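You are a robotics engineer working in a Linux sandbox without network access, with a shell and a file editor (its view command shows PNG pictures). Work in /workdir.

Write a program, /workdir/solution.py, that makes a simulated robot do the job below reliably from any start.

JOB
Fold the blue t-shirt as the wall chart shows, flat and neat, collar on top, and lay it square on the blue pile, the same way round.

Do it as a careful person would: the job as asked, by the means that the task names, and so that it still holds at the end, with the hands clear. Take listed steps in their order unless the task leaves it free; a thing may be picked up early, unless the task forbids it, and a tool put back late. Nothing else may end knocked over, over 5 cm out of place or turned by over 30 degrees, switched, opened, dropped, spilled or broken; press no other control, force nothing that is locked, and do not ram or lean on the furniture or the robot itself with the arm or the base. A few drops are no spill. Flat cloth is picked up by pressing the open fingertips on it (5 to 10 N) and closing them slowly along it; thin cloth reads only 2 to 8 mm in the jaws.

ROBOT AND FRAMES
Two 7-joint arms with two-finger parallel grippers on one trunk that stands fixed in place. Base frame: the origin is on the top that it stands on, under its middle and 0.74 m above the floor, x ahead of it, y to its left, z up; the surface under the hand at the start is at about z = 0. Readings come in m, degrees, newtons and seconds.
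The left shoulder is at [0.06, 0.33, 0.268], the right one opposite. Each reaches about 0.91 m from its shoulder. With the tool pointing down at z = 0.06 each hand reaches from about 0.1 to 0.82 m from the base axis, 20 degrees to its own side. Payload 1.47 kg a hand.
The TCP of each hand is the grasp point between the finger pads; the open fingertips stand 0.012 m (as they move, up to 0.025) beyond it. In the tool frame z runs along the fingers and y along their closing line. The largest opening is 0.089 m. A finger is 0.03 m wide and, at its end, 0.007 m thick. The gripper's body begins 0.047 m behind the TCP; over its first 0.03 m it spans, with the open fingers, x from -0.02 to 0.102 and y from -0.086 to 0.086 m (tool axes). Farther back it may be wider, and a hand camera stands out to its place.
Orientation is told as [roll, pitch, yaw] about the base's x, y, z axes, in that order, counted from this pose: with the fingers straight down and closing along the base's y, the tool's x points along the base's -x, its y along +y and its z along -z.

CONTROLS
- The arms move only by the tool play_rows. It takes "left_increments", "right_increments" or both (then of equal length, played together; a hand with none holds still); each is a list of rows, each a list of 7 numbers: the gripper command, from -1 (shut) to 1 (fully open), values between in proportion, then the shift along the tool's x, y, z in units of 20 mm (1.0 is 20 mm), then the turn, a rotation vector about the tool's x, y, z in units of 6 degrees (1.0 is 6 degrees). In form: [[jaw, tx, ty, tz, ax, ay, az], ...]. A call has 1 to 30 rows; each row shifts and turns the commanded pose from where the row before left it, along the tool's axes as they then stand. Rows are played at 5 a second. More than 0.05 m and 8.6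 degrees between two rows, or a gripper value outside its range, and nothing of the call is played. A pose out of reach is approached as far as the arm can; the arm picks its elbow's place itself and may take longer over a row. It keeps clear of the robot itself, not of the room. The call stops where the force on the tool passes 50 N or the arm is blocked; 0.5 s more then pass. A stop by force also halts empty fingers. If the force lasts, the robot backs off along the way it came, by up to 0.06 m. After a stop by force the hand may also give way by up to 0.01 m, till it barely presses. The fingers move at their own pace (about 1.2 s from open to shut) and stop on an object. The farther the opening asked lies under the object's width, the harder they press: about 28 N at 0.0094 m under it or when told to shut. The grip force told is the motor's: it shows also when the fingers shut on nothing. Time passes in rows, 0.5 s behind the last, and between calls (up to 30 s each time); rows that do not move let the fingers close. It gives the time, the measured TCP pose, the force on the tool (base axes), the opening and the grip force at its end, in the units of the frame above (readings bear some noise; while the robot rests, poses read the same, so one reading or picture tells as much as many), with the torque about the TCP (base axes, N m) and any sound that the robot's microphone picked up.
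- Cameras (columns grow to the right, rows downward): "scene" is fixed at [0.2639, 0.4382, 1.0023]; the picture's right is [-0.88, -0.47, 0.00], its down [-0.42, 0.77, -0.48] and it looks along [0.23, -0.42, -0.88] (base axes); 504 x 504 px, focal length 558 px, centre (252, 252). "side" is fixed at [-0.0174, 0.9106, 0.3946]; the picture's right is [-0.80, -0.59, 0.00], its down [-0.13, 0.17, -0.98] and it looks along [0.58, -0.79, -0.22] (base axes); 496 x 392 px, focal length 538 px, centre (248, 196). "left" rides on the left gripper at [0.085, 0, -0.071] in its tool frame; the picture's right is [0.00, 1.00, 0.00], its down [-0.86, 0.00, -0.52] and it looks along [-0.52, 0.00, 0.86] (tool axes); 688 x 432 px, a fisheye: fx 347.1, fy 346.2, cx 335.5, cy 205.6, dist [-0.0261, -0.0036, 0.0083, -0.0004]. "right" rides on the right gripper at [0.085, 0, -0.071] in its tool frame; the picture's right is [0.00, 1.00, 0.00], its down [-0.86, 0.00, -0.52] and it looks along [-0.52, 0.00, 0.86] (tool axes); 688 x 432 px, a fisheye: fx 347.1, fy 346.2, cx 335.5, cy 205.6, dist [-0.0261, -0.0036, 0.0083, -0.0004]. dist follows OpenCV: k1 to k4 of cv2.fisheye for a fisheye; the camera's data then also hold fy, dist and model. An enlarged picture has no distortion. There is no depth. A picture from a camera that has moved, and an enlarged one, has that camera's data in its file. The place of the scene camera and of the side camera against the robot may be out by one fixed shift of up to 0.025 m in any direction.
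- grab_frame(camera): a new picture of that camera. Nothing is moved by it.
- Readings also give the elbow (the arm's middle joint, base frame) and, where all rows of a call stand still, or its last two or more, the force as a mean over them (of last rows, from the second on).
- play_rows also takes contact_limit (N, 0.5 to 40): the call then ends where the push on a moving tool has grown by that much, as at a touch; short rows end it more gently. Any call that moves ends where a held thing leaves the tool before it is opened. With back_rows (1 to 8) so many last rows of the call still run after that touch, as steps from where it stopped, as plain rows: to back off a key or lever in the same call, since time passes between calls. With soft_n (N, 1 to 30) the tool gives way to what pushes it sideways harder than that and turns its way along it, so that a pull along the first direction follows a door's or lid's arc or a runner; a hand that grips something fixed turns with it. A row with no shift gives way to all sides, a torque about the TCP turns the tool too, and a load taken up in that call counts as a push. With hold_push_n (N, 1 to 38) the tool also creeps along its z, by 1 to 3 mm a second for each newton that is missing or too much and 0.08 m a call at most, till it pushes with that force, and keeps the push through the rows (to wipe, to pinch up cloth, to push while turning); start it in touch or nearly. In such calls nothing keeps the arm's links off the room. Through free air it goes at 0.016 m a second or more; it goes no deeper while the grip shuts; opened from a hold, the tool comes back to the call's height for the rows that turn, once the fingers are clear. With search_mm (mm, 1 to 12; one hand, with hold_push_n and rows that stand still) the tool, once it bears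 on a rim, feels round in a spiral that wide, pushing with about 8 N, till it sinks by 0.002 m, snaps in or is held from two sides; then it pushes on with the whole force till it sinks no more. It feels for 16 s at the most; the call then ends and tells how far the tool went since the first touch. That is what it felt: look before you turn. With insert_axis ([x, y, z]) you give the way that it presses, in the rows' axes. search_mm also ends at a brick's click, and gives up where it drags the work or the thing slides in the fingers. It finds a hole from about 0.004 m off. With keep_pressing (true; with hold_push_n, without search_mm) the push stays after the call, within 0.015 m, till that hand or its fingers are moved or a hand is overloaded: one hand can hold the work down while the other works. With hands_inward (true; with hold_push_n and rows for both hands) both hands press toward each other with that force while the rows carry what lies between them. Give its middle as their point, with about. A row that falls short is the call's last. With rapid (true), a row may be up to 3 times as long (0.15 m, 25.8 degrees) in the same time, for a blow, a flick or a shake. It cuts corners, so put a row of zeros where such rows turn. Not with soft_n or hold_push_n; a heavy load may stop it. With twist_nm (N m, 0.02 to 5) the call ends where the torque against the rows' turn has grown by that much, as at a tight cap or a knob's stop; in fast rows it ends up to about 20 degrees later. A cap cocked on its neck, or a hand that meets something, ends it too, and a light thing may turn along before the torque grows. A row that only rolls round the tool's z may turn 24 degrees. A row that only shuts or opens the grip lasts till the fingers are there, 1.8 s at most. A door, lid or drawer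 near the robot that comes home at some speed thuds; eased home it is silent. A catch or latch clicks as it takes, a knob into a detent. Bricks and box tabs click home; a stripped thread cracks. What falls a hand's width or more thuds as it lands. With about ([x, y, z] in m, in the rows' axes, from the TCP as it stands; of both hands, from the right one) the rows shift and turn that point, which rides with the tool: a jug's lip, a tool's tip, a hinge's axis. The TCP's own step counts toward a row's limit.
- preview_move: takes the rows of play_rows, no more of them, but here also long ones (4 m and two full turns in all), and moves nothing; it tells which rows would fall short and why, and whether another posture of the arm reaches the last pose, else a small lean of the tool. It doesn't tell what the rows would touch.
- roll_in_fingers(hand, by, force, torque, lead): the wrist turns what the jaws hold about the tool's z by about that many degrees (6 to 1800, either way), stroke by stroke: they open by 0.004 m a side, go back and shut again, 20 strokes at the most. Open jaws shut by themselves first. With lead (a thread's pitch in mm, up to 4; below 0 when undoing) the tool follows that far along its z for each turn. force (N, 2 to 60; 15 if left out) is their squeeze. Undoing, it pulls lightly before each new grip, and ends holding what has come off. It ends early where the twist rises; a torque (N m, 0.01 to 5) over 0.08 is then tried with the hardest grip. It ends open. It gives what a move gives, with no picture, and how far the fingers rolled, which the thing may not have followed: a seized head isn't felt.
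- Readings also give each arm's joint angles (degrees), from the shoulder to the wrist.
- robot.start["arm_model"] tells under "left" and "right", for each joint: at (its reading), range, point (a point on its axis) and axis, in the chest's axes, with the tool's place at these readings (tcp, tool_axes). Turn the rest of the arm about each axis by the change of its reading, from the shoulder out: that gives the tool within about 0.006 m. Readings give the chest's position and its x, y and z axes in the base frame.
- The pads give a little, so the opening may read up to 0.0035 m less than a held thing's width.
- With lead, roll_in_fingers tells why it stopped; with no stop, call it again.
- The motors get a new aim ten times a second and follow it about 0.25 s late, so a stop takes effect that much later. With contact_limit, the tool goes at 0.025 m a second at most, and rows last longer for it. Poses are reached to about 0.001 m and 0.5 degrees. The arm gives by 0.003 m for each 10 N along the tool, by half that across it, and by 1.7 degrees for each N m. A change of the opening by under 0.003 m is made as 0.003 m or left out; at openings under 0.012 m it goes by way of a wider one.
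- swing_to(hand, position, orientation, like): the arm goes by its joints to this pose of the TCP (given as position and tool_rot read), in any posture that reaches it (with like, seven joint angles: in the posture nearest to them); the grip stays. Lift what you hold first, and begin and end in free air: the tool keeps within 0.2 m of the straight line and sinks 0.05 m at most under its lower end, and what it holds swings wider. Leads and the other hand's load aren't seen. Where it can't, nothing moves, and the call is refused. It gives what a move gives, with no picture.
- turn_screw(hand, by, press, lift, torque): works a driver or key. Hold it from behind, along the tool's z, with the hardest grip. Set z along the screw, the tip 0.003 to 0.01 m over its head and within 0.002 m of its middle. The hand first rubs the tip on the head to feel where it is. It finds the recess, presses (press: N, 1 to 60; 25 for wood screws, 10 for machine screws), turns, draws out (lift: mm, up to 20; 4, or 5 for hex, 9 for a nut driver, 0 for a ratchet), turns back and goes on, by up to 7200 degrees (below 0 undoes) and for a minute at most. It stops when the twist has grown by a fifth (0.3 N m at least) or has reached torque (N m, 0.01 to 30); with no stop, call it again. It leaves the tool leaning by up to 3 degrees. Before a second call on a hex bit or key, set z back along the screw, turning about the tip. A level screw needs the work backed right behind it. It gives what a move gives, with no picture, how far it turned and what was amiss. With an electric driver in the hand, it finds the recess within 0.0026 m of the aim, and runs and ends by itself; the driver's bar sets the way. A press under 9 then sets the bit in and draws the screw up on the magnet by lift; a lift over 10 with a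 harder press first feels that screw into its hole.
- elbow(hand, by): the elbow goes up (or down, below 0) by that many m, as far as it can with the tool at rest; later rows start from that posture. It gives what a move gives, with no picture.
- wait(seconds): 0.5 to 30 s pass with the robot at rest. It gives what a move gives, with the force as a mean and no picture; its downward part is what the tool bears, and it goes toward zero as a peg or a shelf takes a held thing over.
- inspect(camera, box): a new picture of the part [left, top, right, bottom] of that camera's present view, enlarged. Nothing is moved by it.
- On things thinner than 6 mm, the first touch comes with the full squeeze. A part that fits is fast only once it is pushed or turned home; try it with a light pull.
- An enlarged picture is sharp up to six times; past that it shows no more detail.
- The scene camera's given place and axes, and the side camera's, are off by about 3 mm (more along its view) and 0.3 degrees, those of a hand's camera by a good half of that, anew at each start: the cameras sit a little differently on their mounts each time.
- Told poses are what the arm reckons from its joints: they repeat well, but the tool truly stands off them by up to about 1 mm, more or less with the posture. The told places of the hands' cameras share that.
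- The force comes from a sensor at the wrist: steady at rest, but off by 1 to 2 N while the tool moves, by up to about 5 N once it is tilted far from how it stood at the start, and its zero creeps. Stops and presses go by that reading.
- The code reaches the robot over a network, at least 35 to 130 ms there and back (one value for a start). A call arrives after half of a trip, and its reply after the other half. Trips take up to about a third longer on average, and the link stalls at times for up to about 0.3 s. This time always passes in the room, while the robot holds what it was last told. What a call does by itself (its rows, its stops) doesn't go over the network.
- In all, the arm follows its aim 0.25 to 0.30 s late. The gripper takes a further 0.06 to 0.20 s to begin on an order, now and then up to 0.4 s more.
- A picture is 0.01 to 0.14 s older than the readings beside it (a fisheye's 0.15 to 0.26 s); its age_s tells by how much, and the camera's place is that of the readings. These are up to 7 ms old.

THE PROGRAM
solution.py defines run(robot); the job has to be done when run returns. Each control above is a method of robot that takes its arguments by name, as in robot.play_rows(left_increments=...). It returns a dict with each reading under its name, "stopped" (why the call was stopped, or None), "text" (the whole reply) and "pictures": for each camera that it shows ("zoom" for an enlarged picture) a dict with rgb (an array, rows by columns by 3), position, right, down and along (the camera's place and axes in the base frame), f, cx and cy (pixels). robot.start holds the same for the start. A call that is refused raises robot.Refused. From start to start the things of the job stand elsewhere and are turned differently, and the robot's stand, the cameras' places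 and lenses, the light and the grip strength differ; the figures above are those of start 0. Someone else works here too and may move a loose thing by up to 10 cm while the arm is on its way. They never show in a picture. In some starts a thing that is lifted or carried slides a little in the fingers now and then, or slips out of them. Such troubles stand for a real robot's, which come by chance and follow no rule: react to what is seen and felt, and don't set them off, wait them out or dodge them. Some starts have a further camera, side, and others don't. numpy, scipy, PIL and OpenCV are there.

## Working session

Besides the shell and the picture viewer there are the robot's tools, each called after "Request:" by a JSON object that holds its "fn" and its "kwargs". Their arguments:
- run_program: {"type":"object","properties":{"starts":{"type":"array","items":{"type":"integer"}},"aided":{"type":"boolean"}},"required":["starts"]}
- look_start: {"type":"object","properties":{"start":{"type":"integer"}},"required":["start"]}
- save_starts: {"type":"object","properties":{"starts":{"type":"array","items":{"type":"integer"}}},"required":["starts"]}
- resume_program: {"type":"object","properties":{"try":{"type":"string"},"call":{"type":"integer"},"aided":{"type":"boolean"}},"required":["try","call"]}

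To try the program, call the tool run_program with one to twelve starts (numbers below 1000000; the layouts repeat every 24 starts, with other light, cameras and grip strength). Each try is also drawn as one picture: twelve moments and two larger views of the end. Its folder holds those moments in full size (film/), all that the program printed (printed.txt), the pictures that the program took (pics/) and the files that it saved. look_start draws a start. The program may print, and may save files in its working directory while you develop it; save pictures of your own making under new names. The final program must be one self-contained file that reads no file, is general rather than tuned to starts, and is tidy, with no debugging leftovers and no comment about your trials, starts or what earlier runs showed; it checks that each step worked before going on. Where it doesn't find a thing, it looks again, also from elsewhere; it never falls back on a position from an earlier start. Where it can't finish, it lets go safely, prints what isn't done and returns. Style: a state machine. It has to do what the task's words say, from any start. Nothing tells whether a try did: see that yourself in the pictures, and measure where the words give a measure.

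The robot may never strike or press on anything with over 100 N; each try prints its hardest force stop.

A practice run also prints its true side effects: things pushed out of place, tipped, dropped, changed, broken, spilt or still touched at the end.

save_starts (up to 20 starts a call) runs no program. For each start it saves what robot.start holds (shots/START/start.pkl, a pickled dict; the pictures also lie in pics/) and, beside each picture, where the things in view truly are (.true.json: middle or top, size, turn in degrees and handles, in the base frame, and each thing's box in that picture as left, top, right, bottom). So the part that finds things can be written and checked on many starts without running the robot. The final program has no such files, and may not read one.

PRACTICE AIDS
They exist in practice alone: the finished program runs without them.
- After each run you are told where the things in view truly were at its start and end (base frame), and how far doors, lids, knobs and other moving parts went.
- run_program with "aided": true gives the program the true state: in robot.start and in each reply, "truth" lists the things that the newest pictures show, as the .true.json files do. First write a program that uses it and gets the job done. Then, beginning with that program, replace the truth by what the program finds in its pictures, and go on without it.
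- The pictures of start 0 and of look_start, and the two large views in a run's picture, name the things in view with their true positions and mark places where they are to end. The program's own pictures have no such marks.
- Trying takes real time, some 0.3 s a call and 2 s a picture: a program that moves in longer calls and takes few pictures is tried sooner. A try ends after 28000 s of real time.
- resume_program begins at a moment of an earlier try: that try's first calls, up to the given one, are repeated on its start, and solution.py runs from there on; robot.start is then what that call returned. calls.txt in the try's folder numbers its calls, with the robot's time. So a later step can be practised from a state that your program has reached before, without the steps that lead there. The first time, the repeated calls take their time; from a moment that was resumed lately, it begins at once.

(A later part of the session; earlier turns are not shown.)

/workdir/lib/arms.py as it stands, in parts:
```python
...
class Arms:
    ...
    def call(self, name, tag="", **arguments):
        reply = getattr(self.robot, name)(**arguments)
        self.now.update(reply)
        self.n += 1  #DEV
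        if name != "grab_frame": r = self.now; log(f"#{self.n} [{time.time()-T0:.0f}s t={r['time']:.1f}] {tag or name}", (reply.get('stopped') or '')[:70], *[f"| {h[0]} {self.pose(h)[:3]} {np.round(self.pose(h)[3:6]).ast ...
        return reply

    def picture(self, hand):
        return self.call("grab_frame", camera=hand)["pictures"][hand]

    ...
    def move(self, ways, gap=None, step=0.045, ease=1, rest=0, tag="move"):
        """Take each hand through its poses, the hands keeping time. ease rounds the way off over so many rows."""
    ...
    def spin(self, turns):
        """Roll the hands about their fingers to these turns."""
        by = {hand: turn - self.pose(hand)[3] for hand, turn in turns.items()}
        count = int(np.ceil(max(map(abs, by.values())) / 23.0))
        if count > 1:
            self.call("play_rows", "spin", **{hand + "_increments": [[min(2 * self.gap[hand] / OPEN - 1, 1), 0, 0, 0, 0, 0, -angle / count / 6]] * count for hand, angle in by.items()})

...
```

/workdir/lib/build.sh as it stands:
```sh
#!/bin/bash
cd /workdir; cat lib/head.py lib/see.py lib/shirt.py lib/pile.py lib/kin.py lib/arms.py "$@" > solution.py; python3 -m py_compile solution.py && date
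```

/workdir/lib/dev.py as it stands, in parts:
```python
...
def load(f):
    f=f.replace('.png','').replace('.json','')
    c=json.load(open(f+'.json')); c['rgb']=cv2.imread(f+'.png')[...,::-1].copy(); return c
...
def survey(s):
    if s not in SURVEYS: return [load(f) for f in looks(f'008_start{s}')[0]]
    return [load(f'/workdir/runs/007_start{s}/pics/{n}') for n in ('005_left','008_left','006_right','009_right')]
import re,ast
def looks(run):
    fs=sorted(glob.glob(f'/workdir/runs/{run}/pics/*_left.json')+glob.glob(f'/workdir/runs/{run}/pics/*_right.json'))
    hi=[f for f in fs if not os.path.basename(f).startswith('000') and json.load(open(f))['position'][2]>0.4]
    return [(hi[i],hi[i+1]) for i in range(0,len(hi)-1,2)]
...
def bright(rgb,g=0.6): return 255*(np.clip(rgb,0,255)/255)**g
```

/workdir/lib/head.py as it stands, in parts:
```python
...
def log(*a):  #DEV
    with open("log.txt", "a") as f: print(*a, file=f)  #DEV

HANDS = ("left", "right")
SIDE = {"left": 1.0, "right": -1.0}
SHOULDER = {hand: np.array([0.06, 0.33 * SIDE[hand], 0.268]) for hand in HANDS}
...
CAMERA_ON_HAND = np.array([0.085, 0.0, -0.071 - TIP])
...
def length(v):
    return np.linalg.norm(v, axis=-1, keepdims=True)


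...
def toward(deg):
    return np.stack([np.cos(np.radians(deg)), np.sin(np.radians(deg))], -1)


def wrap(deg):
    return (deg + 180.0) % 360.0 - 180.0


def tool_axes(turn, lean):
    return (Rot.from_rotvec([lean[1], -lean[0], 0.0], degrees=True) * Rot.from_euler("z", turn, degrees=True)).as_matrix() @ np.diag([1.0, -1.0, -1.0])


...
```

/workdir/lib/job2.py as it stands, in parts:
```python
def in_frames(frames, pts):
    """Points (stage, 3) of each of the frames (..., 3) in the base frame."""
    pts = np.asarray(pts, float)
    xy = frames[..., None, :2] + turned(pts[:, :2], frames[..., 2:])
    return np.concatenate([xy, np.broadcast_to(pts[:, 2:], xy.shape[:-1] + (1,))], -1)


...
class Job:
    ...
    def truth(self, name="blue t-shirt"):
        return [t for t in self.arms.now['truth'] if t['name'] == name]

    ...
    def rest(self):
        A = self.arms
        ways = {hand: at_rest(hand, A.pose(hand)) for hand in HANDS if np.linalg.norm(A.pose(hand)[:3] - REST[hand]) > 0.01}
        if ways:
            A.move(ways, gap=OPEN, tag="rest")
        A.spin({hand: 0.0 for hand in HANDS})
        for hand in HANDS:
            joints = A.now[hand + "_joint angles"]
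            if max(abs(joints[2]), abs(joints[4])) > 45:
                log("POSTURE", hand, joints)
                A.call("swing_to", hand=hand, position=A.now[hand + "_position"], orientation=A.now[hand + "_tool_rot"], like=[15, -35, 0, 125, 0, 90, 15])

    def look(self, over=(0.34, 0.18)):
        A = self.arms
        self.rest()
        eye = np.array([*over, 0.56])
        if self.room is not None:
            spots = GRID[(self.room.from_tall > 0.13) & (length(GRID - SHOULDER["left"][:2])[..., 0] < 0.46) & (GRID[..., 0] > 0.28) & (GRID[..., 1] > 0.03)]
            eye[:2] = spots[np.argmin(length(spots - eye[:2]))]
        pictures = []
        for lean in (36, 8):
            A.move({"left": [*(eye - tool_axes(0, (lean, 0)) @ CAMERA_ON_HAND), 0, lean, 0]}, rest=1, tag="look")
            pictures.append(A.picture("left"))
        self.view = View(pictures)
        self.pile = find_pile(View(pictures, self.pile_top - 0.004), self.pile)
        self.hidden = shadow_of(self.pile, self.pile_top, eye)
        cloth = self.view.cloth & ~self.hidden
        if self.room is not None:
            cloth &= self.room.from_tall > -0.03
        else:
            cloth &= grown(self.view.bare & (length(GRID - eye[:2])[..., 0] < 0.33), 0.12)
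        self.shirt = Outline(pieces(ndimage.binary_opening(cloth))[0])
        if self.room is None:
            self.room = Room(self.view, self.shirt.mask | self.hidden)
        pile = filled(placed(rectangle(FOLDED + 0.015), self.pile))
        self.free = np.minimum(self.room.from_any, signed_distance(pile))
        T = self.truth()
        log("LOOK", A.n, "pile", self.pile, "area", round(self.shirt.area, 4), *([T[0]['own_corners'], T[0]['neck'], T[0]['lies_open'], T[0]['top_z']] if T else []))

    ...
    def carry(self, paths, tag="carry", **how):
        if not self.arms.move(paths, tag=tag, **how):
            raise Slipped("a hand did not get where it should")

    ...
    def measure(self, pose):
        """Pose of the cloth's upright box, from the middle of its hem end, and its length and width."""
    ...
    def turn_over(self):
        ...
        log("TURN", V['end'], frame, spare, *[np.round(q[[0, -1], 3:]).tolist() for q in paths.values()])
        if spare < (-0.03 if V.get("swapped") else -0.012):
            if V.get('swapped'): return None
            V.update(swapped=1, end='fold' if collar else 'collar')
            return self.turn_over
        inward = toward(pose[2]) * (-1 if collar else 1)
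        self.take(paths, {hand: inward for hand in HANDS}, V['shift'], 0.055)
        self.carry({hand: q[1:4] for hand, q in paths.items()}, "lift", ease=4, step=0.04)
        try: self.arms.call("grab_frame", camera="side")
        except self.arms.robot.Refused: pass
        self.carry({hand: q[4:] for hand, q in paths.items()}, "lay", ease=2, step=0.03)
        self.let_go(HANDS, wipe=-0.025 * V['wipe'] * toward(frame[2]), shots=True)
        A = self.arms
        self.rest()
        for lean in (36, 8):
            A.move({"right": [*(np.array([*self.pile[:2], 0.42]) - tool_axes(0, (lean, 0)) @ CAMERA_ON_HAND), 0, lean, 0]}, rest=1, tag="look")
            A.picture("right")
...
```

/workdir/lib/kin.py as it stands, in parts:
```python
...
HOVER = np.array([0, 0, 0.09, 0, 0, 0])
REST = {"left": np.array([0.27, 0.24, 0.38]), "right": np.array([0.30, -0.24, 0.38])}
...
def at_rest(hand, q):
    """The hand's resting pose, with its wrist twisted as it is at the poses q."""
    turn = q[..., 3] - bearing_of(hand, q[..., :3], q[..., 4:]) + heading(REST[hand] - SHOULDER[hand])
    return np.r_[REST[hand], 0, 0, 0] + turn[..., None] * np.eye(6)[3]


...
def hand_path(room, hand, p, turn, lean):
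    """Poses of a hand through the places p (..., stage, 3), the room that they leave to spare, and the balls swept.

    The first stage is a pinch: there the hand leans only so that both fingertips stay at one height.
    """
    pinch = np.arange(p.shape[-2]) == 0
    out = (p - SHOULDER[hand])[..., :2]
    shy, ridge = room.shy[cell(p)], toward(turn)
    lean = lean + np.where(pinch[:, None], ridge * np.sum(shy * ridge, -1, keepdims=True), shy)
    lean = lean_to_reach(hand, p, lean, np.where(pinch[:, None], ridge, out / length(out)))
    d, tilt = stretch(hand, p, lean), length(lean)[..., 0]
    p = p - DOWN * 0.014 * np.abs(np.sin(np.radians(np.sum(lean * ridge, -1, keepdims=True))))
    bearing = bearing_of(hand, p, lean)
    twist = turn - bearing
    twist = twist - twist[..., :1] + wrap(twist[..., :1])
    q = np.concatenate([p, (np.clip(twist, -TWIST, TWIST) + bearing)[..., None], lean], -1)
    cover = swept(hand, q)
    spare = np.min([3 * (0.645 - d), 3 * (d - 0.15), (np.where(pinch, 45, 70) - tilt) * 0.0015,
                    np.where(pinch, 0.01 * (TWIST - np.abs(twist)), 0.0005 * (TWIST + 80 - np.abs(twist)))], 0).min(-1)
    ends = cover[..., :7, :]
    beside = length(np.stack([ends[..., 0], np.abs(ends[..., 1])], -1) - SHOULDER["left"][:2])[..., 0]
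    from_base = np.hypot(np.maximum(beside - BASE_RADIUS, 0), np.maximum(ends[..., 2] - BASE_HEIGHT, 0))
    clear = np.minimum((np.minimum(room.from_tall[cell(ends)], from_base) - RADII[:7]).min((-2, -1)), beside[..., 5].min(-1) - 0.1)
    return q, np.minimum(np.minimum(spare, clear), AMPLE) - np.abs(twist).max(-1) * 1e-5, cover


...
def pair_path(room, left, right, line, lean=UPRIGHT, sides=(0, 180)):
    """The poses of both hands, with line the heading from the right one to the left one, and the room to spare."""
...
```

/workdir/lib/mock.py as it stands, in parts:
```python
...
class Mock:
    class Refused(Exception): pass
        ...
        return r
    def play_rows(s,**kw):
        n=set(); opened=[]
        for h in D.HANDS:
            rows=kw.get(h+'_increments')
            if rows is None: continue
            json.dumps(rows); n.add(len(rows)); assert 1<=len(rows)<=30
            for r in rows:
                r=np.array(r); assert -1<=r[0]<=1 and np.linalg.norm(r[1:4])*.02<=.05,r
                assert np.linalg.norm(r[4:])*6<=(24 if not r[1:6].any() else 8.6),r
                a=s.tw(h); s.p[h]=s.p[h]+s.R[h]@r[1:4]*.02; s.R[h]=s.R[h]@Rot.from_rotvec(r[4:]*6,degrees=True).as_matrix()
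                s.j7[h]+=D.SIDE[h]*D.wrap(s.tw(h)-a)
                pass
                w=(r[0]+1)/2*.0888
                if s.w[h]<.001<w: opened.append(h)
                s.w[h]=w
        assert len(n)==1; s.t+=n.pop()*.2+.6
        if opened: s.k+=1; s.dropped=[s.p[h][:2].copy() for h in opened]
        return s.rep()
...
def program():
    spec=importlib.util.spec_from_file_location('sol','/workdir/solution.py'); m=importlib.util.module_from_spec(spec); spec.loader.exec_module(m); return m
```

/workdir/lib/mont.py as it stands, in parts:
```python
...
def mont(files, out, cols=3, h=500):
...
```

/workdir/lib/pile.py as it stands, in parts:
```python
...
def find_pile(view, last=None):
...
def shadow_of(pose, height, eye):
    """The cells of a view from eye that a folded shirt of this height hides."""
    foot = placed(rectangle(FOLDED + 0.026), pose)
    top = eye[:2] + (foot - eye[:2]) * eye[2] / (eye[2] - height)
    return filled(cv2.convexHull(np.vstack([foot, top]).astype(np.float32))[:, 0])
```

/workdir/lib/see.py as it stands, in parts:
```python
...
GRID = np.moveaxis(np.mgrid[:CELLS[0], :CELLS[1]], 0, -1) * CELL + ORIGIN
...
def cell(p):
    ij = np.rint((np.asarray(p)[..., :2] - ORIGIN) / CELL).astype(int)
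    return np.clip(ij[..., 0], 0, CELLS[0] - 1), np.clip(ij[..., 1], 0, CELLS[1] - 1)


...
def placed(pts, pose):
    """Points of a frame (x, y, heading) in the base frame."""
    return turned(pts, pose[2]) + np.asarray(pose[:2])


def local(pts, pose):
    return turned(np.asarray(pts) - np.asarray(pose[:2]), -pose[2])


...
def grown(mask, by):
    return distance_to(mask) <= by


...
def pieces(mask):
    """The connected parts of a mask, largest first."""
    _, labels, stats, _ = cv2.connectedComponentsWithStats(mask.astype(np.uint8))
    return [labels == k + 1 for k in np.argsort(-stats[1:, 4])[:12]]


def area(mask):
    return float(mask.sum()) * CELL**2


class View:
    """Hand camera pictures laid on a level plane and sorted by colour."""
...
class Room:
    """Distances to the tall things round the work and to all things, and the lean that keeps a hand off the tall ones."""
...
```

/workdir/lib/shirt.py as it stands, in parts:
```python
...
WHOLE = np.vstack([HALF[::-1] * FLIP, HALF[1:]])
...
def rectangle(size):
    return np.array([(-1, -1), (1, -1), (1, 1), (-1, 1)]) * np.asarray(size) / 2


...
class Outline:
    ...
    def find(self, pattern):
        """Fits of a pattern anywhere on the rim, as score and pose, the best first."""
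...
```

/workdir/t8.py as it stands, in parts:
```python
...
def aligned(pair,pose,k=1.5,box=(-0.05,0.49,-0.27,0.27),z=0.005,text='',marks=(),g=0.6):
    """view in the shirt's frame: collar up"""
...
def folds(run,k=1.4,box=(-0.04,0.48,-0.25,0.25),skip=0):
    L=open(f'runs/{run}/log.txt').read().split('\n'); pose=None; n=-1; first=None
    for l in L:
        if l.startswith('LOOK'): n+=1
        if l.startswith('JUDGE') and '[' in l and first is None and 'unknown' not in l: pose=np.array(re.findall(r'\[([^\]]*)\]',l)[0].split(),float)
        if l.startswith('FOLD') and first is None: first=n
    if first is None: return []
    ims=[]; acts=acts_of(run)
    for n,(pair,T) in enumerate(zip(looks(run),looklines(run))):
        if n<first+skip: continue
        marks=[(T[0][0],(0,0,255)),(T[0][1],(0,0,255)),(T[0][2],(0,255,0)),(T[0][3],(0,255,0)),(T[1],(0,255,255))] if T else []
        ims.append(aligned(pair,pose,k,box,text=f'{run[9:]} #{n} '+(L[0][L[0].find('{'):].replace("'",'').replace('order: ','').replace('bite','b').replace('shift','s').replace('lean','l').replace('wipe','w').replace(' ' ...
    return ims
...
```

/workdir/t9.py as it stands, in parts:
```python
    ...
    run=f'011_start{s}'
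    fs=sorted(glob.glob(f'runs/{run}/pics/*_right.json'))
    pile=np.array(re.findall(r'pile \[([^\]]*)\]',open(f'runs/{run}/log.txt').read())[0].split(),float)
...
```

```bash
cd /workdir; sed -n '1,/^V = {}/p' lib/job2.py > lib/job2core.py; cat > lib/exp.py <<'E'

import json, glob
def load_pic(f):
    c = json.load(open(f + '.json')); c['rgb'] = cv2.imread(f + '.png')[..., ::-1].copy(); return c

class Exp(Job):
    def restore(self, run, first, pose):
        pics = [load_pic(f'/workdir/runs/{run}/pics/{n}') for n in first]
        view = View(pics); self.pile = find_pile(View(pics, self.pile_top - 0.004))
        hidden = shadow_of(self.pile, self.pile_top, np.array([0.34, 0.18, 0.56]))
        cloth = view.cloth & ~hidden & grown(view.bare & (length(GRID - [0.34, 0.18])[..., 0] < 0.33), 0.12)
        self.room = Room(view, pieces(ndimage.binary_opening(cloth))[0] | hidden)
        self.pose = np.array(pose)

    def snap(self, tag, hands=(), at=None):
        A = self.arms
        for hand in hands: cv2.imwrite(f'x{A.n:03d}_{tag}_{hand}.jpg', A.picture(hand)['rgb'][:420, 100:580, ::-1])
        at = np.mean([A.pose(h)[:3] for h in HANDS], 0) * [1, 1, 0.55] if at is None else at
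        for cam in ('side', 'scene'):
            try:
                c = self.fixed.get(cam) or A.call('grab_frame', camera=cam)['pictures'][cam]
            except A.robot.Refused: continue
            self.fixed[cam] = c
            q = (at - np.array(c['position'])) @ np.array([c['right'], c['down'], c['along']]).T
            u, v, r = c['cx'] + c['f'] * q[0] / q[2], c['cy'] + c['f'] * q[1] / q[2], c['f'] * 0.2 / q[2]
            H, W = c['rgb'].shape[:2]
            box = [int(np.clip(x, 0, m)) for x, m in zip((u - r, v - r, u + r, v + r), (W, H, W, H))]
            if box[2] - box[0] < 30 or box[3] - box[1] < 30: continue
            cv2.imwrite(f'x{A.n:03d}_{tag}_{cam}.jpg', A.call('inspect', camera=cam, box=box)['pictures']['zoom']['rgb'][..., ::-1])
    fixed = {}

    def grab(self, paths, inward, gap, share=1.0, push=7.0):
        A = self.arms
        shifts = {}
        for hand, q in paths.items():
            closing = toward(q[0, 3] + 90)
            shifts[hand] = np.r_[closing * np.clip(2 * closing @ inward[hand], -1, 1) * share, -abs(np.sin(np.radians(closing @ q[0, 4:])))] * gap / 2
        A.move({"left": [*REST["left"], 0, 0, 0]}, tag="level")
        A.spin({hand: at_rest(hand, q[0])[3] for hand, q in paths.items()})
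        down = {hand: q[0] - np.r_[shifts[hand], 0, 0, 0] for hand, q in paths.items()}
        self.carry({hand: [q + HOVER, q + HOVER / 4] for hand, q in down.items()}, "over", gap=gap)
        self.carry(down, "down", step=0.012)
        s = np.r_[0, 0, np.linspace(0, 1, 6)]
        rows = {hand + "_increments": A.rows(hand, A.pose(hand) + s[:, None] * np.r_[shift, 0, 0, 0], gap * (1 - s)) for hand, shift in shifts.items()}
        A.gap.update({hand: 0.0 for hand in shifts})
        A.call("play_rows", "pinch", hold_push_n=push, **rows)

    def release(self, way, far, gap=0.02, rise=0.004):
        A = self.arms
        ways = {}
        for hand in HANDS:
            q = A.pose(hand)
            ways[hand] = q + np.r_[way * gap / 2, 0, 0, 0, 0]
        A.move(ways, gap=gap, tag="open")
        for hand in HANDS:
            q = A.pose(hand) + np.r_[way * far, rise, 0, 0, 0]
            ways[hand] = [q, q + np.r_[way * 0.01, 0.03, 0, 0, 0], q + HOVER]
        A.move(ways, step=0.025, tag="away")

    def edge(self, pose, v, sign):
        rim = local(self.shirt.pts, pose)
        return sign * np.max(sign * rim[np.abs(rim[:, 1] - v) < 0.004, 0])

    def sides(self, pose, u0, u1):
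        rim = local(self.shirt.pts, pose); rim = rim[(rim[:, 0] > u0) & (rim[:, 0] < u1)]
        return np.array([np.percentile(rim[rim[:, 1] > 0, 1], 75), np.percentile(rim[rim[:, 1] < 0, 1], 25)])

    def pair(self, a, b, way, lean, sides=(0, 180)):
        """a, b: stage points; way: heading of the closing direction per stage"""
        options = []
        for l, r in ((a, b), (b, a)):
            line = way + 90 * np.sign(toward(way[0] + 90) @ (l - r)[0, :2])
            options.append(pair_path(self.room, l, r, line, lean, sides))
        paths, spare = max(options, key=lambda o: o[1])
        log("PLAN", round(float(spare), 3), *[np.round(q[[0, -1], 3:]).tolist() for q in paths.values()])
        return paths

    def hem(self, bite=0.02, tilt=10, inset=0.015, pull=0.05, wide=0.002, z1=0.014, far=0.015, short=0.0, gap=0.032, share=1.0):
        pose, size = self.measure(self.pose)
        vs = self.sides(pose, 0.015, 0.05) - [inset, -inset]
        tops = self.sides(pose, size[0] - 0.09, size[0] - 0.04) - [inset, -inset]
        ends = [self.edge(pose, v, 1) for v in tops]
        half = (vs[0] - vs[1]) / 2 + wide
        arcs = []
        for v, end, s in zip(vs, ends, (1, -1)):
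            u0, u1, v1 = self.edge(pose, v, -1) + bite, end - bite - short - pull, tops.mean() + s * half
            a = u0 - pull; d = u1 - a
            arcs.append(in_frames(pose, [(u0, v, 0.004), (u0 - 0.003, v + s * wide, 0.012), (a, v + s * wide, 0.014), (a + 0.42 * d, (v + v1) / 2, 0.42 * d), (a + 0.58 * d, (v + v1) / 2, 0.42 * d + 0.005), (u1 - 0.03, v1, z1 + 0.03), (u1, v1, z1)]))
        log("HEM", vs, tops, ends)
        way = toward(pose[2])
        paths = self.pair(*arcs, np.full(7, pose[2]), way * np.array([1, 1, 0, 0, 0, 0, 0])[:, None] * tilt)
        self.grab(paths, {hand: way for hand in HANDS}, gap, share)
        self.snap('hempinch', HANDS)
        self.carry({hand: q[1:3] for hand, q in paths.items()}, "pull", step=0.025)
        self.carry({hand: q[3:5] for hand, q in paths.items()}, "hem", ease=2, step=0.035)
        self.snap('hemmid')
        self.carry({hand: q[5:] for hand, q in paths.items()}, "hem", ease=2, step=0.035)
        self.snap('hemend', HANDS)
        self.release(way, far)
        self.look(placed((0.3, 0), pose))

    def turn(self, bite=0.025, tilt=10, inset=0.015, wide=0.002, z1=0.012, far=0.02, gap=0.04, share=1.0, drag=0.02):
        pose, size = self.measure(self.pose)
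        vs = self.sides(pose, size[0] - 0.08, size[0] - 0.035) - [inset, -inset]
        us = [self.edge(pose, v, 1) - bite for v in vs]
        log("TURN", vs, us, size)
        hang = np.mean(us); top = self.pile_top
        arcs = []
        for u, v, s in zip(us, vs, (1, -1)):
            w = v + s * wide
            up = in_frames(pose, [(u, v, 0.006), (u - 0.01, w, 0.025), (0.35 * hang, w, 0.7 * hang), (0.1 * hang, w, hang + top + 0.03)])
            u0 = u - size[0] / 2
            down = in_frames(self.pile, [(u0 - hang - drag, -w, hang + top + 0.03), (u0 - hang - drag + 0.01, -w, hang + top - 0.005), (u0 - drag - 0.025, -w, top + z1 + 0.03), (u0, -w, top + z1)])
            arcs.append(np.vstack([up, down]))
        ways = np.r_[[pose[2] + 180] * 4, [pose[2] + 180 + wrap(self.pile[2] - pose[2] - 180)] * 4]
        inward = toward(pose[2] + 180)
        paths = self.pair(*arcs, ways, inward * np.array([1, 1, 0, 0, 0, 0, 0, 0])[:, None] * tilt)
        self.grab(paths, {hand: inward for hand in HANDS}, gap, share)
        self.snap('turnpinch', HANDS)
        self.carry({hand: q[1:5] for hand, q in paths.items()}, "lift", ease=4, step=0.04)
        self.snap('turnmid')
        self.carry({hand: q[5:] for hand, q in paths.items()}, "lay", ease=2, step=0.03)
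        self.snap('turnend', HANDS)
        self.release(toward(self.pile[2]), far)
        self.final()

    def final(self):
        A = self.arms
        self.rest()
        for lean in (36, 8):
            A.move({"right": [*(np.array([*self.pile[:2], 0.42]) - tool_axes(0, (lean, 0)) @ CAMERA_ON_HAND), 0, lean, 0]}, rest=1, tag="look")
            A.picture("right")
        log("END", self.truth())
        self.snap('end', at=np.r_[self.pile[:2], 0.05])

def run(robot):
    import traceback
    try:
        job = Exp(robot)
        job.restore('011_start18', ('005_left', '007_left'), [0.615, 0.151, -169.655])
        script(job)
    except Exception:
        log(traceback.format_exc())
E
cat > lib/s.py <<'E'
def script(job):
    job.look((0.4, 0.12))
    job.hem()
    job.turn()
E
ls runs/011_start18/pics | head -16 | tr '\n' ' '; lib/build.sh lib/job2core.py lib/exp.py lib/s.py
cat > t10.py <<'E'
from lib.mock import *
from lib.dev import *
P=program()
class M(Mock):
    def grab_frame(s,camera):
        if camera in('side','scene'): raise s.Refused()
        s.k=0; return Mock.grab_frame(s,camera)
pose=np.array([0.615,0.151,-167.0])
m=M(18,lambda s: placed(np.clip(WHOLE,[-1,-.095],[1,.095]) if s.t<12 else np.clip(WHOLE,[.21,-.095],[1,.095])-[.05,0],pose))
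os.chdir('v'); open('log.txt','w'); P.run(m)
print(''.join(l[:190].rstrip()+'\n' for l in open('log.txt') if not l.startswith(('#','LOOK','END'))))
E
python3 t10.py
```

```text
000_left.json 000_left.png 000_right.json 000_right.png 000_scene.json 000_scene.png 000_side.json 000_side.png 005_left.json 005_left.png 007_left.json 007_left.png 024_left.json 024_left.png 026_left.json 026_left.png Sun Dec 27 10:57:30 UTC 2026
MEASURE [0.427 0.189] 2.55738380432129 [0.434 0.19 ]
HEM [ 0.079 -0.08 ] [ 0.08  -0.079] [np.float64(0.4097328578959439), np.float64(0.41189225931492834)]
PLAN 0.024 [[103.0, -10.0, -2.0], [103.0, 0.0, -0.0]] [[-77.0, -13.0, 11.0], [-77.0, -0.0, 0.0]]
MEASURE [0.22  0.189] 2.5257561492919933 [0.224 0.19 ]
TURN [ 0.079 -0.079] [np.float64(0.17531799598843995), np.float64(0.17545259234190605)] [0.22  0.189]
PLAN -0.014 [[103.0, 9.0, 4.0], [97.0, 2.0, -14.0]] [[-77.0, 7.0, 16.0], [-83.0, -2.0, 14.0]]
```

Request:
{"fn": "resume_program", "kwargs": {"try": "011_start18", "call": 110, "aided": true}}

```text
start 18: the program ran to its end; ended at 253 s after 45 calls; force stops 0; side effects: tee is still touched; picture: runs/012_start18/film.png
truly, at the start (base frame, m): blue t-shirt middle [0.477, 0.055, 0.022], its own corners (two of the hem, then the upper outer ends) [[0.468, 0.085, 0.001], [0.452, 0.06, 0.002], [0.509, 0.007, 0.001], [0.388, 0.062, 0.006]], the middle of its top edge [0.555, 0.075, 0.012], 25% lying open; star paperweight middle [0.255, 0.421, 0.008], turned -82.0 degrees; folded blue t-shirt middle [0.273, -0.269, 0.031], turned -84.0 degrees; folded blue t-shirt middle [0.285, -0.26, 0.01], turned -87.0 degrees; heart paperweight middle [0.163, 0.421, 0.008], turned -100.0 degrees; teal mailer right lid wing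 middle [0.313, 0.632, 0.002], turned to 0.0 degrees (shut 90.0, open 0.0); minute hand middle [0.446, -0.426, 0.004], turned -82.0 degrees; small hour marker middle [0.353, -0.422, 0.012], turned -90.0 degrees
truly, at the end (base frame, m): blue t-shirt middle [0.189, -0.239, 0.095], its own corners (two of the hem, then the upper outer ends) [[0.232, -0.141, 0.002], [0.324, -0.137, 0.029], [0.208, -0.373, 0.12], [0.173, -0.15, 0.1]], the middle of its top edge [0.136, -0.287, 0.246], 29% lying open; small hour marker middle [0.263, -0.422, 0.012], turned -90.0 degrees; folded blue t-shirt middle [0.273, -0.269, 0.031], turned -84.0 degrees; large hour marker middle [0.263, -0.467, 0.012], turned -90.0 degrees; large hour marker middle [0.308, -0.422, 0.012], turned -90.0 degrees; folded blue t-shirt middle [0.285, -0.26, 0.01], turned -87.0 degrees; small hour marker middle [0.263, -0.512, 0.012], turned -90.0 degrees; small hour marker middle [0.308, -0.467, 0.012], turned -90.0 degrees; marker holder middle [0.308, -0.489, 0.004], turned -90.0 degrees; small hour marker middle [0.353, -0.422, 0.012], turned -90.0 degrees; small hour marker middle [0.308, -0.512, 0.012], turned -90.0 degrees; small hour marker middle [0.263, -0.557, 0.012], turned -90.0 degrees; small hour marker middle [0.353, -0.467, 0.012], turned -90.0 degrees; large hour marker middle [0.308, -0.557, 0.012], turned -90.0 degrees; large hour marker middle [0.353, -0.512, 0.012], turned -90.0 degrees; small hour marker middle [0.353, -0.557, 0.012], turned -90.0 degrees
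truly, parts that move: teal mailer right lid wing turns from 90 (shut) to 0 (open) degrees: 0 at the start, 0 to 0 on the way, 0 at the end; teal mailer right back ear turns from 90 (shut) to 0 (open) degrees: 0 at the start, 0 to 0 on the way, 0 at the end; teal mailer right inner wall turns from 90 (shut) to 0 (open) degrees: 0 at the start, 0 to 0 on the way, 0 at the end; teal mailer right wall top turns from 90 (shut) to 0 (open) degrees: 0 at the start, 0 to 0 on the way, 0 at the end; teal mailer tuck flap turns from 90 (shut) to 0 (open) degrees: -0 at the start, -0 to -0 on the way, -0 at the end; teal mailer right outer wall turns from 90 (shut) to 0 (open) degrees: -0 at the start, -0 to -0 on the way, -0 at the end; teal mailer lid turns from 90 (shut) to 0 (open) degrees: -0 at the start, -0 to -0 on the way, -0 at the end; teal mailer back wall turns from 90 (shut) to 0 (open) degrees: -0 at the start, -0 to -0 on the way, -0 at the end
```

```bash
cd /workdir; cat > x.py <<'E'
from t8 import *
run=sys.argv[1]; d=glob.glob(f'runs/{run}_*')[0]
for l in open(d+'/log.txt'):
    if l.startswith('#') and not re.search(r'\] (down|pinch|pull|hem|lift|lay|open|away|pat|wipe|side)\b|stopped',l): continue
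    if l.startswith('END'): l=re.sub(r"'",'',l)
    if l.startswith('LOOK'): l='LOOK '+l[l.find('area'):]
    print(re.sub(' +',' ',re.sub(r'\[\d+s t=[\d.]+\]','',l)).replace('0.','.').rstrip()[:230 if l[0]!='E' else 420])
ims=[]
items=[(os.path.getmtime(f),f) for f in glob.glob(d+'/x*.jpg')]
for f in sorted(glob.glob(d+'/x*.jpg')):
    im=bright(cv2.imread(f).astype(float),0.7).astype(np.uint8); cv2.putText(im,os.path.basename(f)[:-4],(5,25),0,0.8,(0,0,255),2); ims.append(im)
for pair in looks(os.path.basename(d)):
    v=View([load(f) for f in pair]); m=pieces(v.cloth&(GRID[...,1]>-0.1))
    if 'right' in pair[0]: continue
    ims.append(aligned(pair,np.array([*GRID[m[0]].mean(0),float(sys.argv[2])]),k=2,box=(-0.24,0.24,-0.2,0.2) if area(m[0])>0.06 else (-0.15,0.15,-0.15,0.15),z=0.012))
fs=[f for f in sorted(glob.glob(d+'/pics/*_right.json')) if json.load(open(f))['position'][2]>0.41][-2:]
T=[t for t in truth(int(d.split('start')[1])%24) if t['name'].startswith('folded')]; T=max(T,key=lambda t:t['centre'][2]); pile=np.array([*T['centre'][:2],T['yaw']+90])
if len(fs)==2: ims.append(aligned(fs,pile,k=2.5,box=(-0.16,0.16,-0.16,0.16),z=0.055,marks=[(p,(0,0,255)) for p in placed(rectangle([0.229,0.189]),pile)]))
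mont(ims,'v/a.png',6,300)
E
python3 x.py 012 -167
```

```text
LOOK area .0819 [[.604, .206, .012], [.621, .119, .016], [.304, .007, .017], [.296, .048, .022]] [.205, .054, .002] .56 .035
MEASURE [.431 .197] 3.685172348022462 [.442 .199]
HEM [ .083 -.085] [ .081 -.082] [np.float64(.4229188433475899), np.float64(.4208952452566733)]
PLAN .013 [[104.0, -6.0, -16.0], [104.0, -4.0, -7.0]] [[104.0, -15.0, 17.0], [104.0, -3.0, 14.0]]
#8 down | l [.597 .241 .01 ] [104 -6 -16] F[-.4, -.3, .4] w31.9 | r [.634 .077 .012] [104 -14 17] F[.5, .4, .9] w31.9
#9 pinch | l [.585 .235 .004] [104 -6 -16] F[1.3, 1.3, 7.1] w2.9 | r [.618 .076 .006] [104 -14 17] F[2.1, .5, 6.1] w1.9
#16 pull | l [.627 .249 .012] [104 3 -14] F[-.3, -.2, .7] w2.9 | r [.666 .081 .011] [104 6 13] F[.0, .1, -.2] w1.9
 short .0065 [array([-21., 35., 27., 109., -2., 36., 107.]), array([ 46., 59., -23., 66., 36., 5., -91.])]
#17 hem | l [.414 .195 .17 ] [104 3 -14] F[-.6, .3, .0] w2.9 | r [.452 .031 .169] [104 -3 14] F[.1, .2, .5] w1.9
#20 hem | l [.258 .158 .015] [104 -4 -7] F[-.2, .1, .6] w2.9 | r [ .297 -.011 .018] [104 -3 13] F[.3, .4, .3] w1.9
#25 open | l [.248 .156 .015] [104 -4 -7] F[-.6, -.2, .0] w19.7 | r [ .286 -.013 .018] [104 -4 13] F[.4, .5, .3] w19.9
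#26 away | l [.233 .151 .109] [104 -4 -7] F[-.4, -.1, -.1] w19.7 | r [ .272 -.017 .112] [104 -3 13] F[.2, .2, .3] w19.9
LOOK area .0458 [[.256, .119, .01], [.29, .026, .01], [.323, .019, .012], [.323, .057, .022]] [.231, .063, .002] .31 .037
MEASURE [.238 .204] 2.8402521896362316 [.242 .205]
TURN [ .086 -.086] [np.float64(.19951485221851487), np.float64(.20113566975125416)] [.238 .204]
PLAN -.021 [[102.0, 8.0, 1.0], [97.0, 2.0, -14.0]] [[-77.0, 7.0, 16.0], [-83.0, -2.0, 14.0]]
#36 down | l [.218 .152 .012] [102 8 10] F[-.5, .5, .2] w4.3 | r [ .259 -.015 .013] [-77 7 16] F[.2, .1, .0] w4.3
#37 pinch | l [.238 .156 .004] [102 8 10] F[-2.3, .0, 5.2] w5.3 | r [ .279 -.009 .006] [-77 7 16] F[.0, .0, 3.0] w2.4
#42 lift | l [ .122 -.191 .271] [ 77 2 -14] F[-.1, -.3, .0] w1.9 | r [ .139 -.369 .273] [-83 -2 14] F[.6, .9, -.1] w1.9
 short .0056 [array([ 16., -7., 64., 113., 8., 56., 154.]), array([-11., -77., -16., 151., -3., 111., 68.])]
#45 lay | l [ .135 -.192 .235] [ 78 2 -14] F[-.6, .1, .1] w1.9 | r [ .154 -.368 .238] [-83 -2 14] F[.1, .3, .0] w1.9
 short .2743 [array([ 15., -2., 66., 117., 4., 5., 157.]), array([-12., -77., -17., 157., -4., 105., 67.])]
Traceback (most recent call last):
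 File "solution.py", line 1095, in run
 script(job)
 ~~~~~~^^^^^
 File "solution.py", line 1101, in script
 job.turn()
 ~~~~~~~~^^
 File "solution.py", line 1076, in turn
 self.carry({hand: q[5:] for hand, q in paths.items()}, "lay", ease=2, step=.03)
 ~~~~~~~~~~^^^^^^^^^^^^^^^^^^^^^^^^^^^^^^^^^^^^^^^^^^^^^^^^^^^^^^^^^^^^^^^^^^^^^^
 File "solution.py", line 721, in carry
 raise Slipped("a hand did not get where it should")
<run_path>.Slipped: a hand did not get where it should
```

View /workdir/v/a.png

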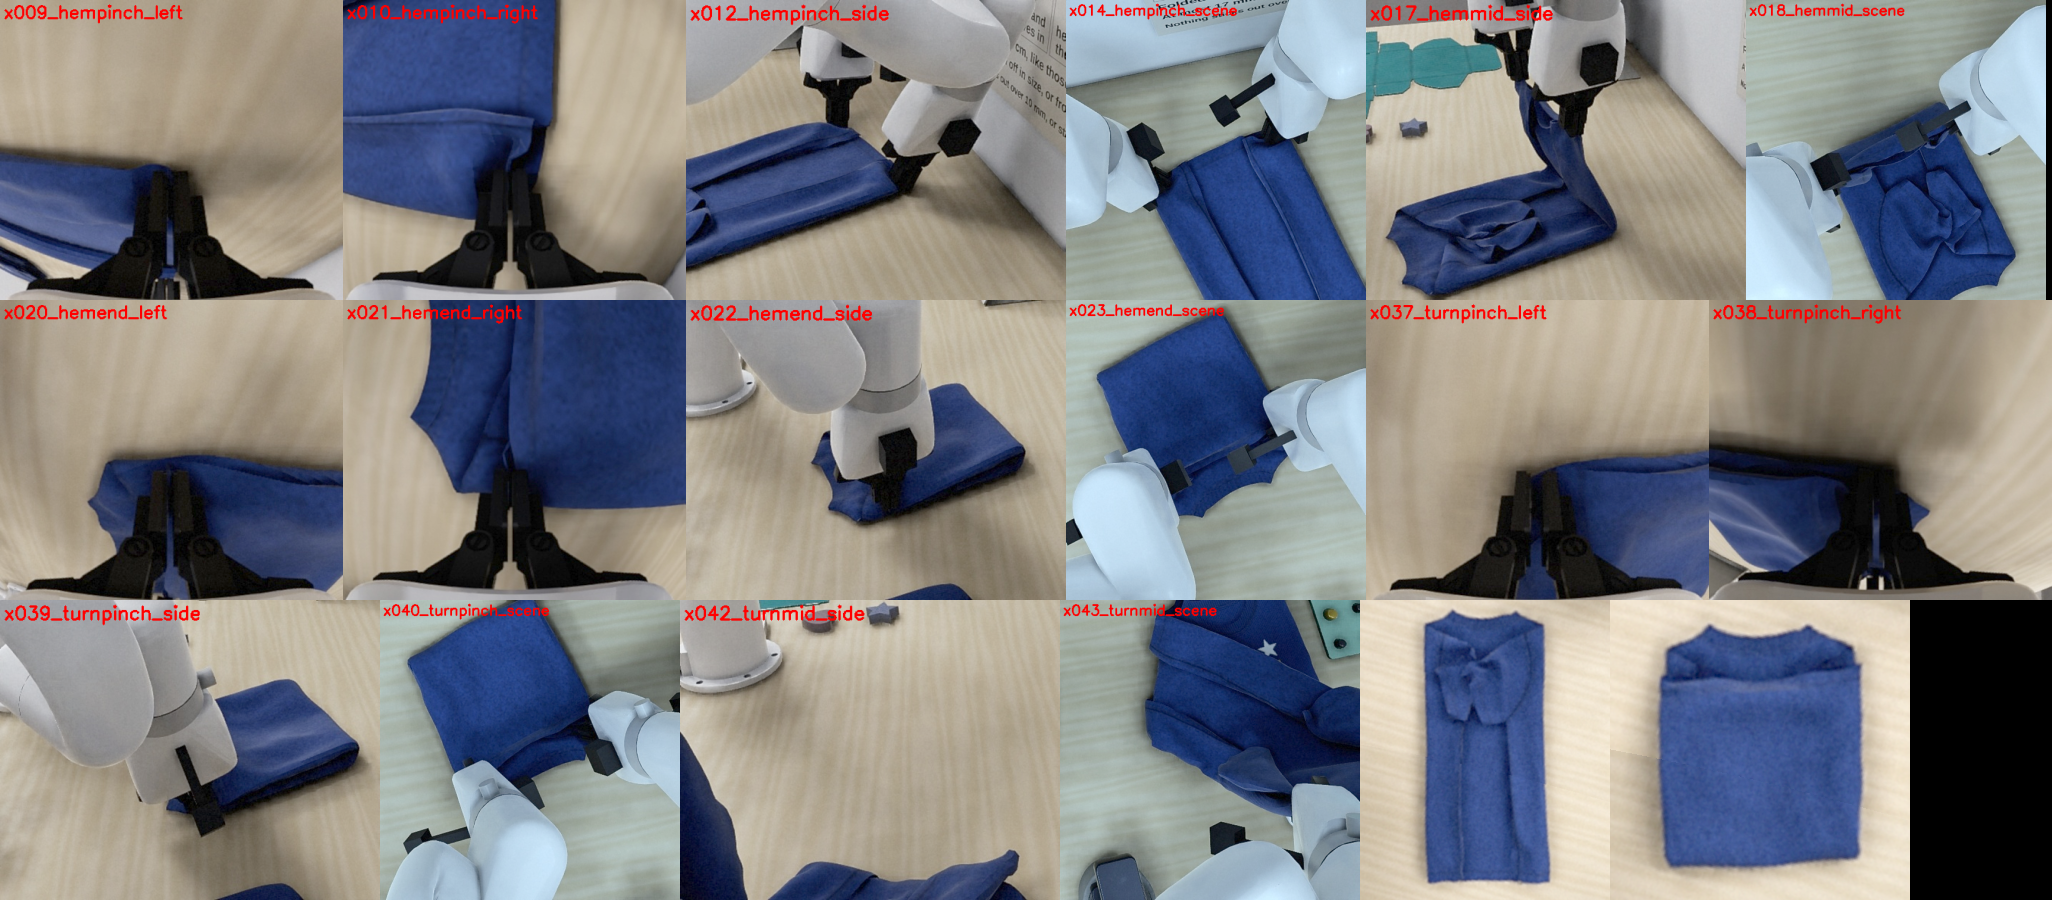

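```bash
cd /workdir; sed -i "s/.replace('0.','.').rstrip()/.replace(' 0.',' .').replace('-0.','-.').replace('[0.','[.').rstrip()/" x.py; python3 - <<'E'
from lib.dev import *
for s in range(24):
    T=[t for t in truth(s) if t['name'].startswith('folded')]
    if not T: print(s,'no pile in scene view'); continue
    T=max(T,key=lambda t:t['centre'][2]); pile=np.array([*T['centre'][:2],T['yaw']+90])
    c=placed([(-.11,.078),(-.11,-.078),(.1,.078),(.1,-.078)],pile)
    try: sv=survey(s); v=View(sv[:2]); R=Room(v,v.cloth); wall=R.from_tall[cell(c)].round(2)
    except Exception as e: wall=''
    print(s,pile,'fold end: base',np.min(length(c[:2]-SHOULDER['right'][:2])).round(2),'mast',np.min(length(c[:2])).round(2),'left reach',length(c[[0,2]]-SHOULDER['left'][:2]).ravel().round(2),'tall',wall)
E
```

```text
0 [  0.416  -0.092 -31.   ] fold end: base 0.32 mast 0.3 left reach [0.42 0.63] tall [0.32 0.25 0.16 0.19]
1 [ 0.488 -0.092 69.   ] fold end: base 0.36 mast 0.41 left reach [0.59 0.49] tall [0.36 0.21 0.21 0.15]
2 [ 0.538 -0.122 33.   ] fold end: base 0.4 mast 0.42 left reach [0.56 0.62] tall [0.35 0.26 0.15 0.13]
3 [ 0.306 -0.183 29.   ] fold end: base 0.19 mast 0.24 left reach [0.51 0.49] tall [0.19 0.34 0.32 0.32]
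4 [ 0.266 -0.102  4.   ] fold end: base 0.18 mast 0.15 left reach [0.37 0.46] tall [0.11 0.2  0.29 0.23]
5 [ 0.368 -0.229 12.   ] fold end: base 0.22 mast 0.3 left reach [0.54 0.6 ] tall [0.25 0.27 0.25 0.2 ]
6 [ 0.248 -0.057 -5.   ] fold end: base 0.22 mast 0.15 left reach [0.31 0.43] tall [0.1  0.13 0.31 0.32]
7 [  0.314  -0.188 -12.   ] fold end: base 0.16 mast 0.24 left reach [0.45 0.59] tall [0.19 0.26 0.32 0.26]
8 [ 0.234  0.021 24.   ] fold end: base 0.26 mast 0.11 left reach [0.29 0.31] tall [0.06 0.14 0.27 0.31]
9 [ 0.352 -0.251 22.   ] fold end: base 0.19 mast 0.31 left reach [0.57 0.59] tall [0.26 0.3  0.34 0.21]
10 [  0.282  -0.124 -30.   ] fold end: base 0.21 mast 0.2 left reach [0.37 0.56] tall 
11 [ 0.286 -0.261 -8.   ] fold end: base 0.11 mast 0.25 left reach [0.51 0.63] tall [0.2  0.07 0.15 0.12]
12 [ 0.285 -0.182 -5.   ] fold end: base 0.13 mast 0.21 left reach [0.44 0.55] tall [0.15 0.25 0.31 0.26]
13 [  0.275  -0.232 -30.   ] fold end: base 0.12 mast 0.24 left reach [0.47 0.64] tall [0.19 0.23 0.31 0.27]
14 [  0.317  -0.242 -10.   ] fold end: base 0.14 mast 0.27 left reach [0.5  0.63] tall [0.22 0.31 0.32 0.21]
15 [ 0.308 -0.093  9.   ] fold end: base 0.21 mast 0.19 left reach [0.38 0.47] tall 
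16 [ 0.489 -0.086 18.   ] fold end: base 0.37 mast 0.36 left reach [0.48 0.59] tall [0.32 0.34 0.14 0.16]
17 [ 0.436 -0.186 -9.   ] fold end: base 0.27 mast 0.35 left reach [0.51 0.67] tall [0.31 0.31 0.16 0.18]
18 [ 0.273 -0.269  6.   ] fold end: base 0.12 mast 0.26 left reach [0.54 0.59] tall [0.21 0.34 0.35 0.22]
19 [ 0.253 -0.094  6.   ] fold end: base 0.17 mast 0.14 left reach [0.37 0.44] tall [0.09 0.19 0.3  0.34]
20 [ 0.393 -0.13  31.   ] fold end: base 0.29 mast 0.28 left reach [0.49 0.51] tall [0.23 0.26 0.32 0.24]
21 [  0.289  -0.093 -15.   ] fold end: base 0.22 mast 0.2 left reach [0.35 0.51] tall [0.15 0.16 0.29 0.28]
22 [ 0.371 -0.184  3.   ] fold end: base 0.21 mast 0.28 left reach [0.48 0.59] tall [0.23 0.28 0.18 0.18]
23 [  0.314  -0.238 -22.   ] fold end: base 0.14 mast 0.27 left reach [0.49 0.65] tall [0.22 0.28 0.21 0.15]
```

```bash
cd /workdir; python3 - <<'E'
s=open('lib/kin.py').read()
s=s.replace("""    shy, ridge = room.shy[cell(p)], toward(turn)
""","""    shy, ridge = room.shy[cell(p)] - out / length(out) * np.clip((0.21 - length(out)) * 400, 0, 42), toward(turn)
""")
open('lib/kin.py','w').write(s)
s=open('lib/exp.py').read()
s=s.replace("    def final(self):",'''    def turn_side(self, bite=0.025, splay=12, back=0.025, wide=0.0, z1=0.012, far=0.02, gap=0.04, share=1.0, drag=0.01, lean0=0, lean1=40, roll=0, cams=(0, 0)):
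        pose, size = self.measure(self.pose)
        vs = self.sides(pose, size[0] - 0.08, size[0] - 0.035)
        us = [self.edge(pose, v, 1) - back for v in vs - [0.01, -0.01]]
        vs = vs - [bite, -bite]
        log("TURN", vs, us, size)
        hang = np.mean(us); top = self.pile_top
        ways = np.r_[[pose[2] + 180] * 4, [pose[2] + 180 + wrap(self.pile[2] - pose[2] - 180)] * 4]
        paths, inward = {}, {}
        for u, v, s in zip(us, vs, (1, -1)):
            hand = 'right' if s > 0 else 'left'
            w = v + s * wide
            up = in_frames(pose, [(u, v, 0.004), (u - 0.01, w, 0.025), (0.35 * hang, w, 0.7 * hang), (0.1 * hang, w, hang + top + 0.03)])
            u0 = u - size[0] / 2
            down = in_frames(self.pile, [(u0 - hang - drag, -w, hang + top + 0.03), (u0 - hang - drag + 0.01, -w, hang + top - 0.005), (u0 - drag - 0.025, -w, top + z1 + 0.03), (u0, -w, top + z1)])
            p = np.vstack([up, down])
            inw = toward(ways - 90 * SIDE[hand])
            rolled = roll * np.array([0, 0, 0.4, 0.5, 0.5, 0.55, 1, 1])
            lean = inw * (splay + 0.15 * np.minimum(rolled, roll - rolled))[:, None] + toward(ways) * np.array([lean0, lean0, 0, 0, -lean1 * 0.6, -lean1 * 0.6, -lean1, -lean1])[:, None]
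            q, spare, cov = hand_path(self.room, hand, p, wrap(ways[0]) + ways - ways[0] + cams[hand == 'right'] + SIDE[hand] * rolled, lean)
            log("PLAN", hand, round(float(spare), 3), np.round(q[:, 3:]).tolist())
            paths[hand], inward[hand] = q, inw[0]
        self.grab(paths, inward, gap, share)
        self.snap('turnpinch', HANDS)
        self.carry({hand: q[1:5] for hand, q in paths.items()}, "lift", ease=4, step=0.04)
        self.snap('turnmid', HANDS)
        self.carry({hand: q[5:] for hand, q in paths.items()}, "lay", ease=2, step=0.03)
        self.snap('turnend', HANDS)
        A = self.arms
        out = {hand: toward(self.pile[2] + 90 * SIDE[hand]) for hand in HANDS}
        A.move({hand: A.pose(hand) + np.r_[out[hand] * 0.012, 0, 0, 0, 0] for hand in HANDS}, gap=0.024, tag="open")
        A.move({hand: [A.pose(hand) + np.r_[out[hand] * far + toward(self.pile[2]) * d, z, 0, 0, 0] for d, z in ((0, 0.005), (0.02, 0.03), (0.04, 0.09))] for hand in HANDS}, step=0.025, tag="away")
        self.final()

    def final(self):''')
open('lib/exp.py','w').write(s)
E
cat > lib/s.py <<'E'
def script(job):
    job.look((0.4, 0.12))
    job.hem(short=-0.0375)
    job.turn_side()
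E
lib/build.sh lib/job2core.py lib/exp.py lib/s.py; python3 t10.py
```

```text
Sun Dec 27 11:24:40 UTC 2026
MEASURE [0.427 0.189] 2.55738380432129 [0.434 0.19 ]
HEM [ 0.079 -0.08 ] [ 0.08  -0.079] [np.float64(0.4097328578959439), np.float64(0.41189225931492834)]
PLAN 0.024 [[103.0, -10.0, -2.0], [103.0, -1.0, 1.0]] [[-77.0, -13.0, 11.0], [-77.0, -0.0, 0.0]]
MEASURE [0.22  0.189] 2.5257561492919933 [0.224 0.19 ]
TURN [ 0.069 -0.069] [np.float64(0.16938910811221056), np.float64(0.17126253852154677)] [0.22  0.189]
PLAN right 0.002 [[13.0, -3.0, 12.0], [13.0, -3.0, 12.0], [13.0, -3.0, 12.0], [13.0, -3.0, 12.0], [7.0, -66.0, 19.0], [7.0, -65.0, 17.0], [7.0, -41.0, 7.0], [7.0, -41.0, 7.0]]
PLAN left 0.039 [[13.0, -1.0, -13.0], [13.0, 1.0, -10.0], [13.0, 3.0, -12.0], [13.0, 3.0, -12.0], [7.0, -22.0, -15.0], [7.0, -22.0, -15.0], [7.0, -38.0, -17.0], [7.0, -38.0, -17.0]]
```

```bash
cd /workdir; sed -i 's/-lean1 \* 0.6, -lean1 \* 0.6/-lean1 * 0.1, -lean1 * 0.1/' lib/exp.py; lib/build.sh lib/job2core.py lib/exp.py lib/s.py
```

```text
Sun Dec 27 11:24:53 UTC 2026
```

Request:
{"fn": "resume_program", "kwargs": {"try": "011_start18", "call": 110, "aided": true}}

```text
start 18: the program ran to its end; ended at 266 s after 60 calls; force stops 0; side effects: none; picture: runs/013_start18/film.png
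truly, at the start (base frame, m): blue t-shirt middle [0.477, 0.055, 0.022], its own corners (two of the hem, then the upper outer ends) [[0.468, 0.085, 0.001], [0.452, 0.06, 0.002], [0.509, 0.007, 0.001], [0.388, 0.062, 0.006]], the middle of its top edge [0.555, 0.075, 0.012], 25% lying open; star paperweight middle [0.255, 0.421, 0.008], turned -82.0 degrees; folded blue t-shirt middle [0.273, -0.269, 0.031], turned -84.0 degrees; folded blue t-shirt middle [0.285, -0.26, 0.01], turned -87.0 degrees; heart paperweight middle [0.163, 0.421, 0.008], turned -100.0 degrees; teal mailer right lid wing middle [0.313, 0.632, 0.002], turned to 0.0 degrees (shut 90.0, open 0.0); minute hand middle [0.446, -0.426, 0.004], turned -82.0 degrees; small hour marker middle [0.353, -0.422, 0.012], turned -90.0 degrees
truly, at the end (base frame, m): blue t-shirt middle [0.268, -0.216, 0.054], its own corners (two of the hem, then the upper outer ends) [[0.306, -0.193, 0.077], [0.333, -0.377, 0.051], [0.193, -0.168, 0.018], [0.272, -0.26, 0.056]], the middle of its top edge [0.267, -0.123, 0.047], 28% lying open; folded blue t-shirt middle [0.273, -0.269, 0.031], turned -84.0 degrees; folded blue t-shirt middle [0.285, -0.26, 0.01], turned -87.0 degrees; small hour marker middle [0.263, -0.422, 0.012], turned -90.0 degrees; large hour marker middle [0.308, -0.422, 0.012], turned -90.0 degrees; large hour marker middle [0.263, -0.467, 0.012], turned -90.0 degrees; small hour marker middle [0.353, -0.422, 0.012], turned -90.0 degrees; small hour marker middle [0.308, -0.467, 0.012], turned -90.0 degrees; small hour marker middle [0.263, -0.512, 0.012], turned -90.0 degrees; small hour marker middle [0.353, -0.467, 0.012], turned -90.0 degrees; marker holder middle [0.308, -0.489,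 0.004], turned -90.0 degrees; small hour marker middle [0.308, -0.512, 0.012], turned -90.0 degrees; star paperweight middle [0.255, 0.421, 0.008], turned -82.0 degrees; large hour marker middle [0.353, -0.512, 0.012], turned -90.0 degrees; small hour marker middle [0.263, -0.557, 0.012], turned -90.0 degrees; minute hand middle [0.446, -0.426, 0.004], turned -82.0 degrees
truly, parts that move: teal mailer right lid wing turns from 90 (shut) to 0 (open) degrees: 0 at the start, 0 to 0 on the way, 0 at the end; teal mailer right inner wall turns from 90 (shut) to 0 (open) degrees: 0 at the start, 0 to 0 on the way, 0 at the end; teal mailer right wall top turns from 90 (shut) to 0 (open) degrees: 0 at the start, 0 to 0 on the way, 0 at the end
```

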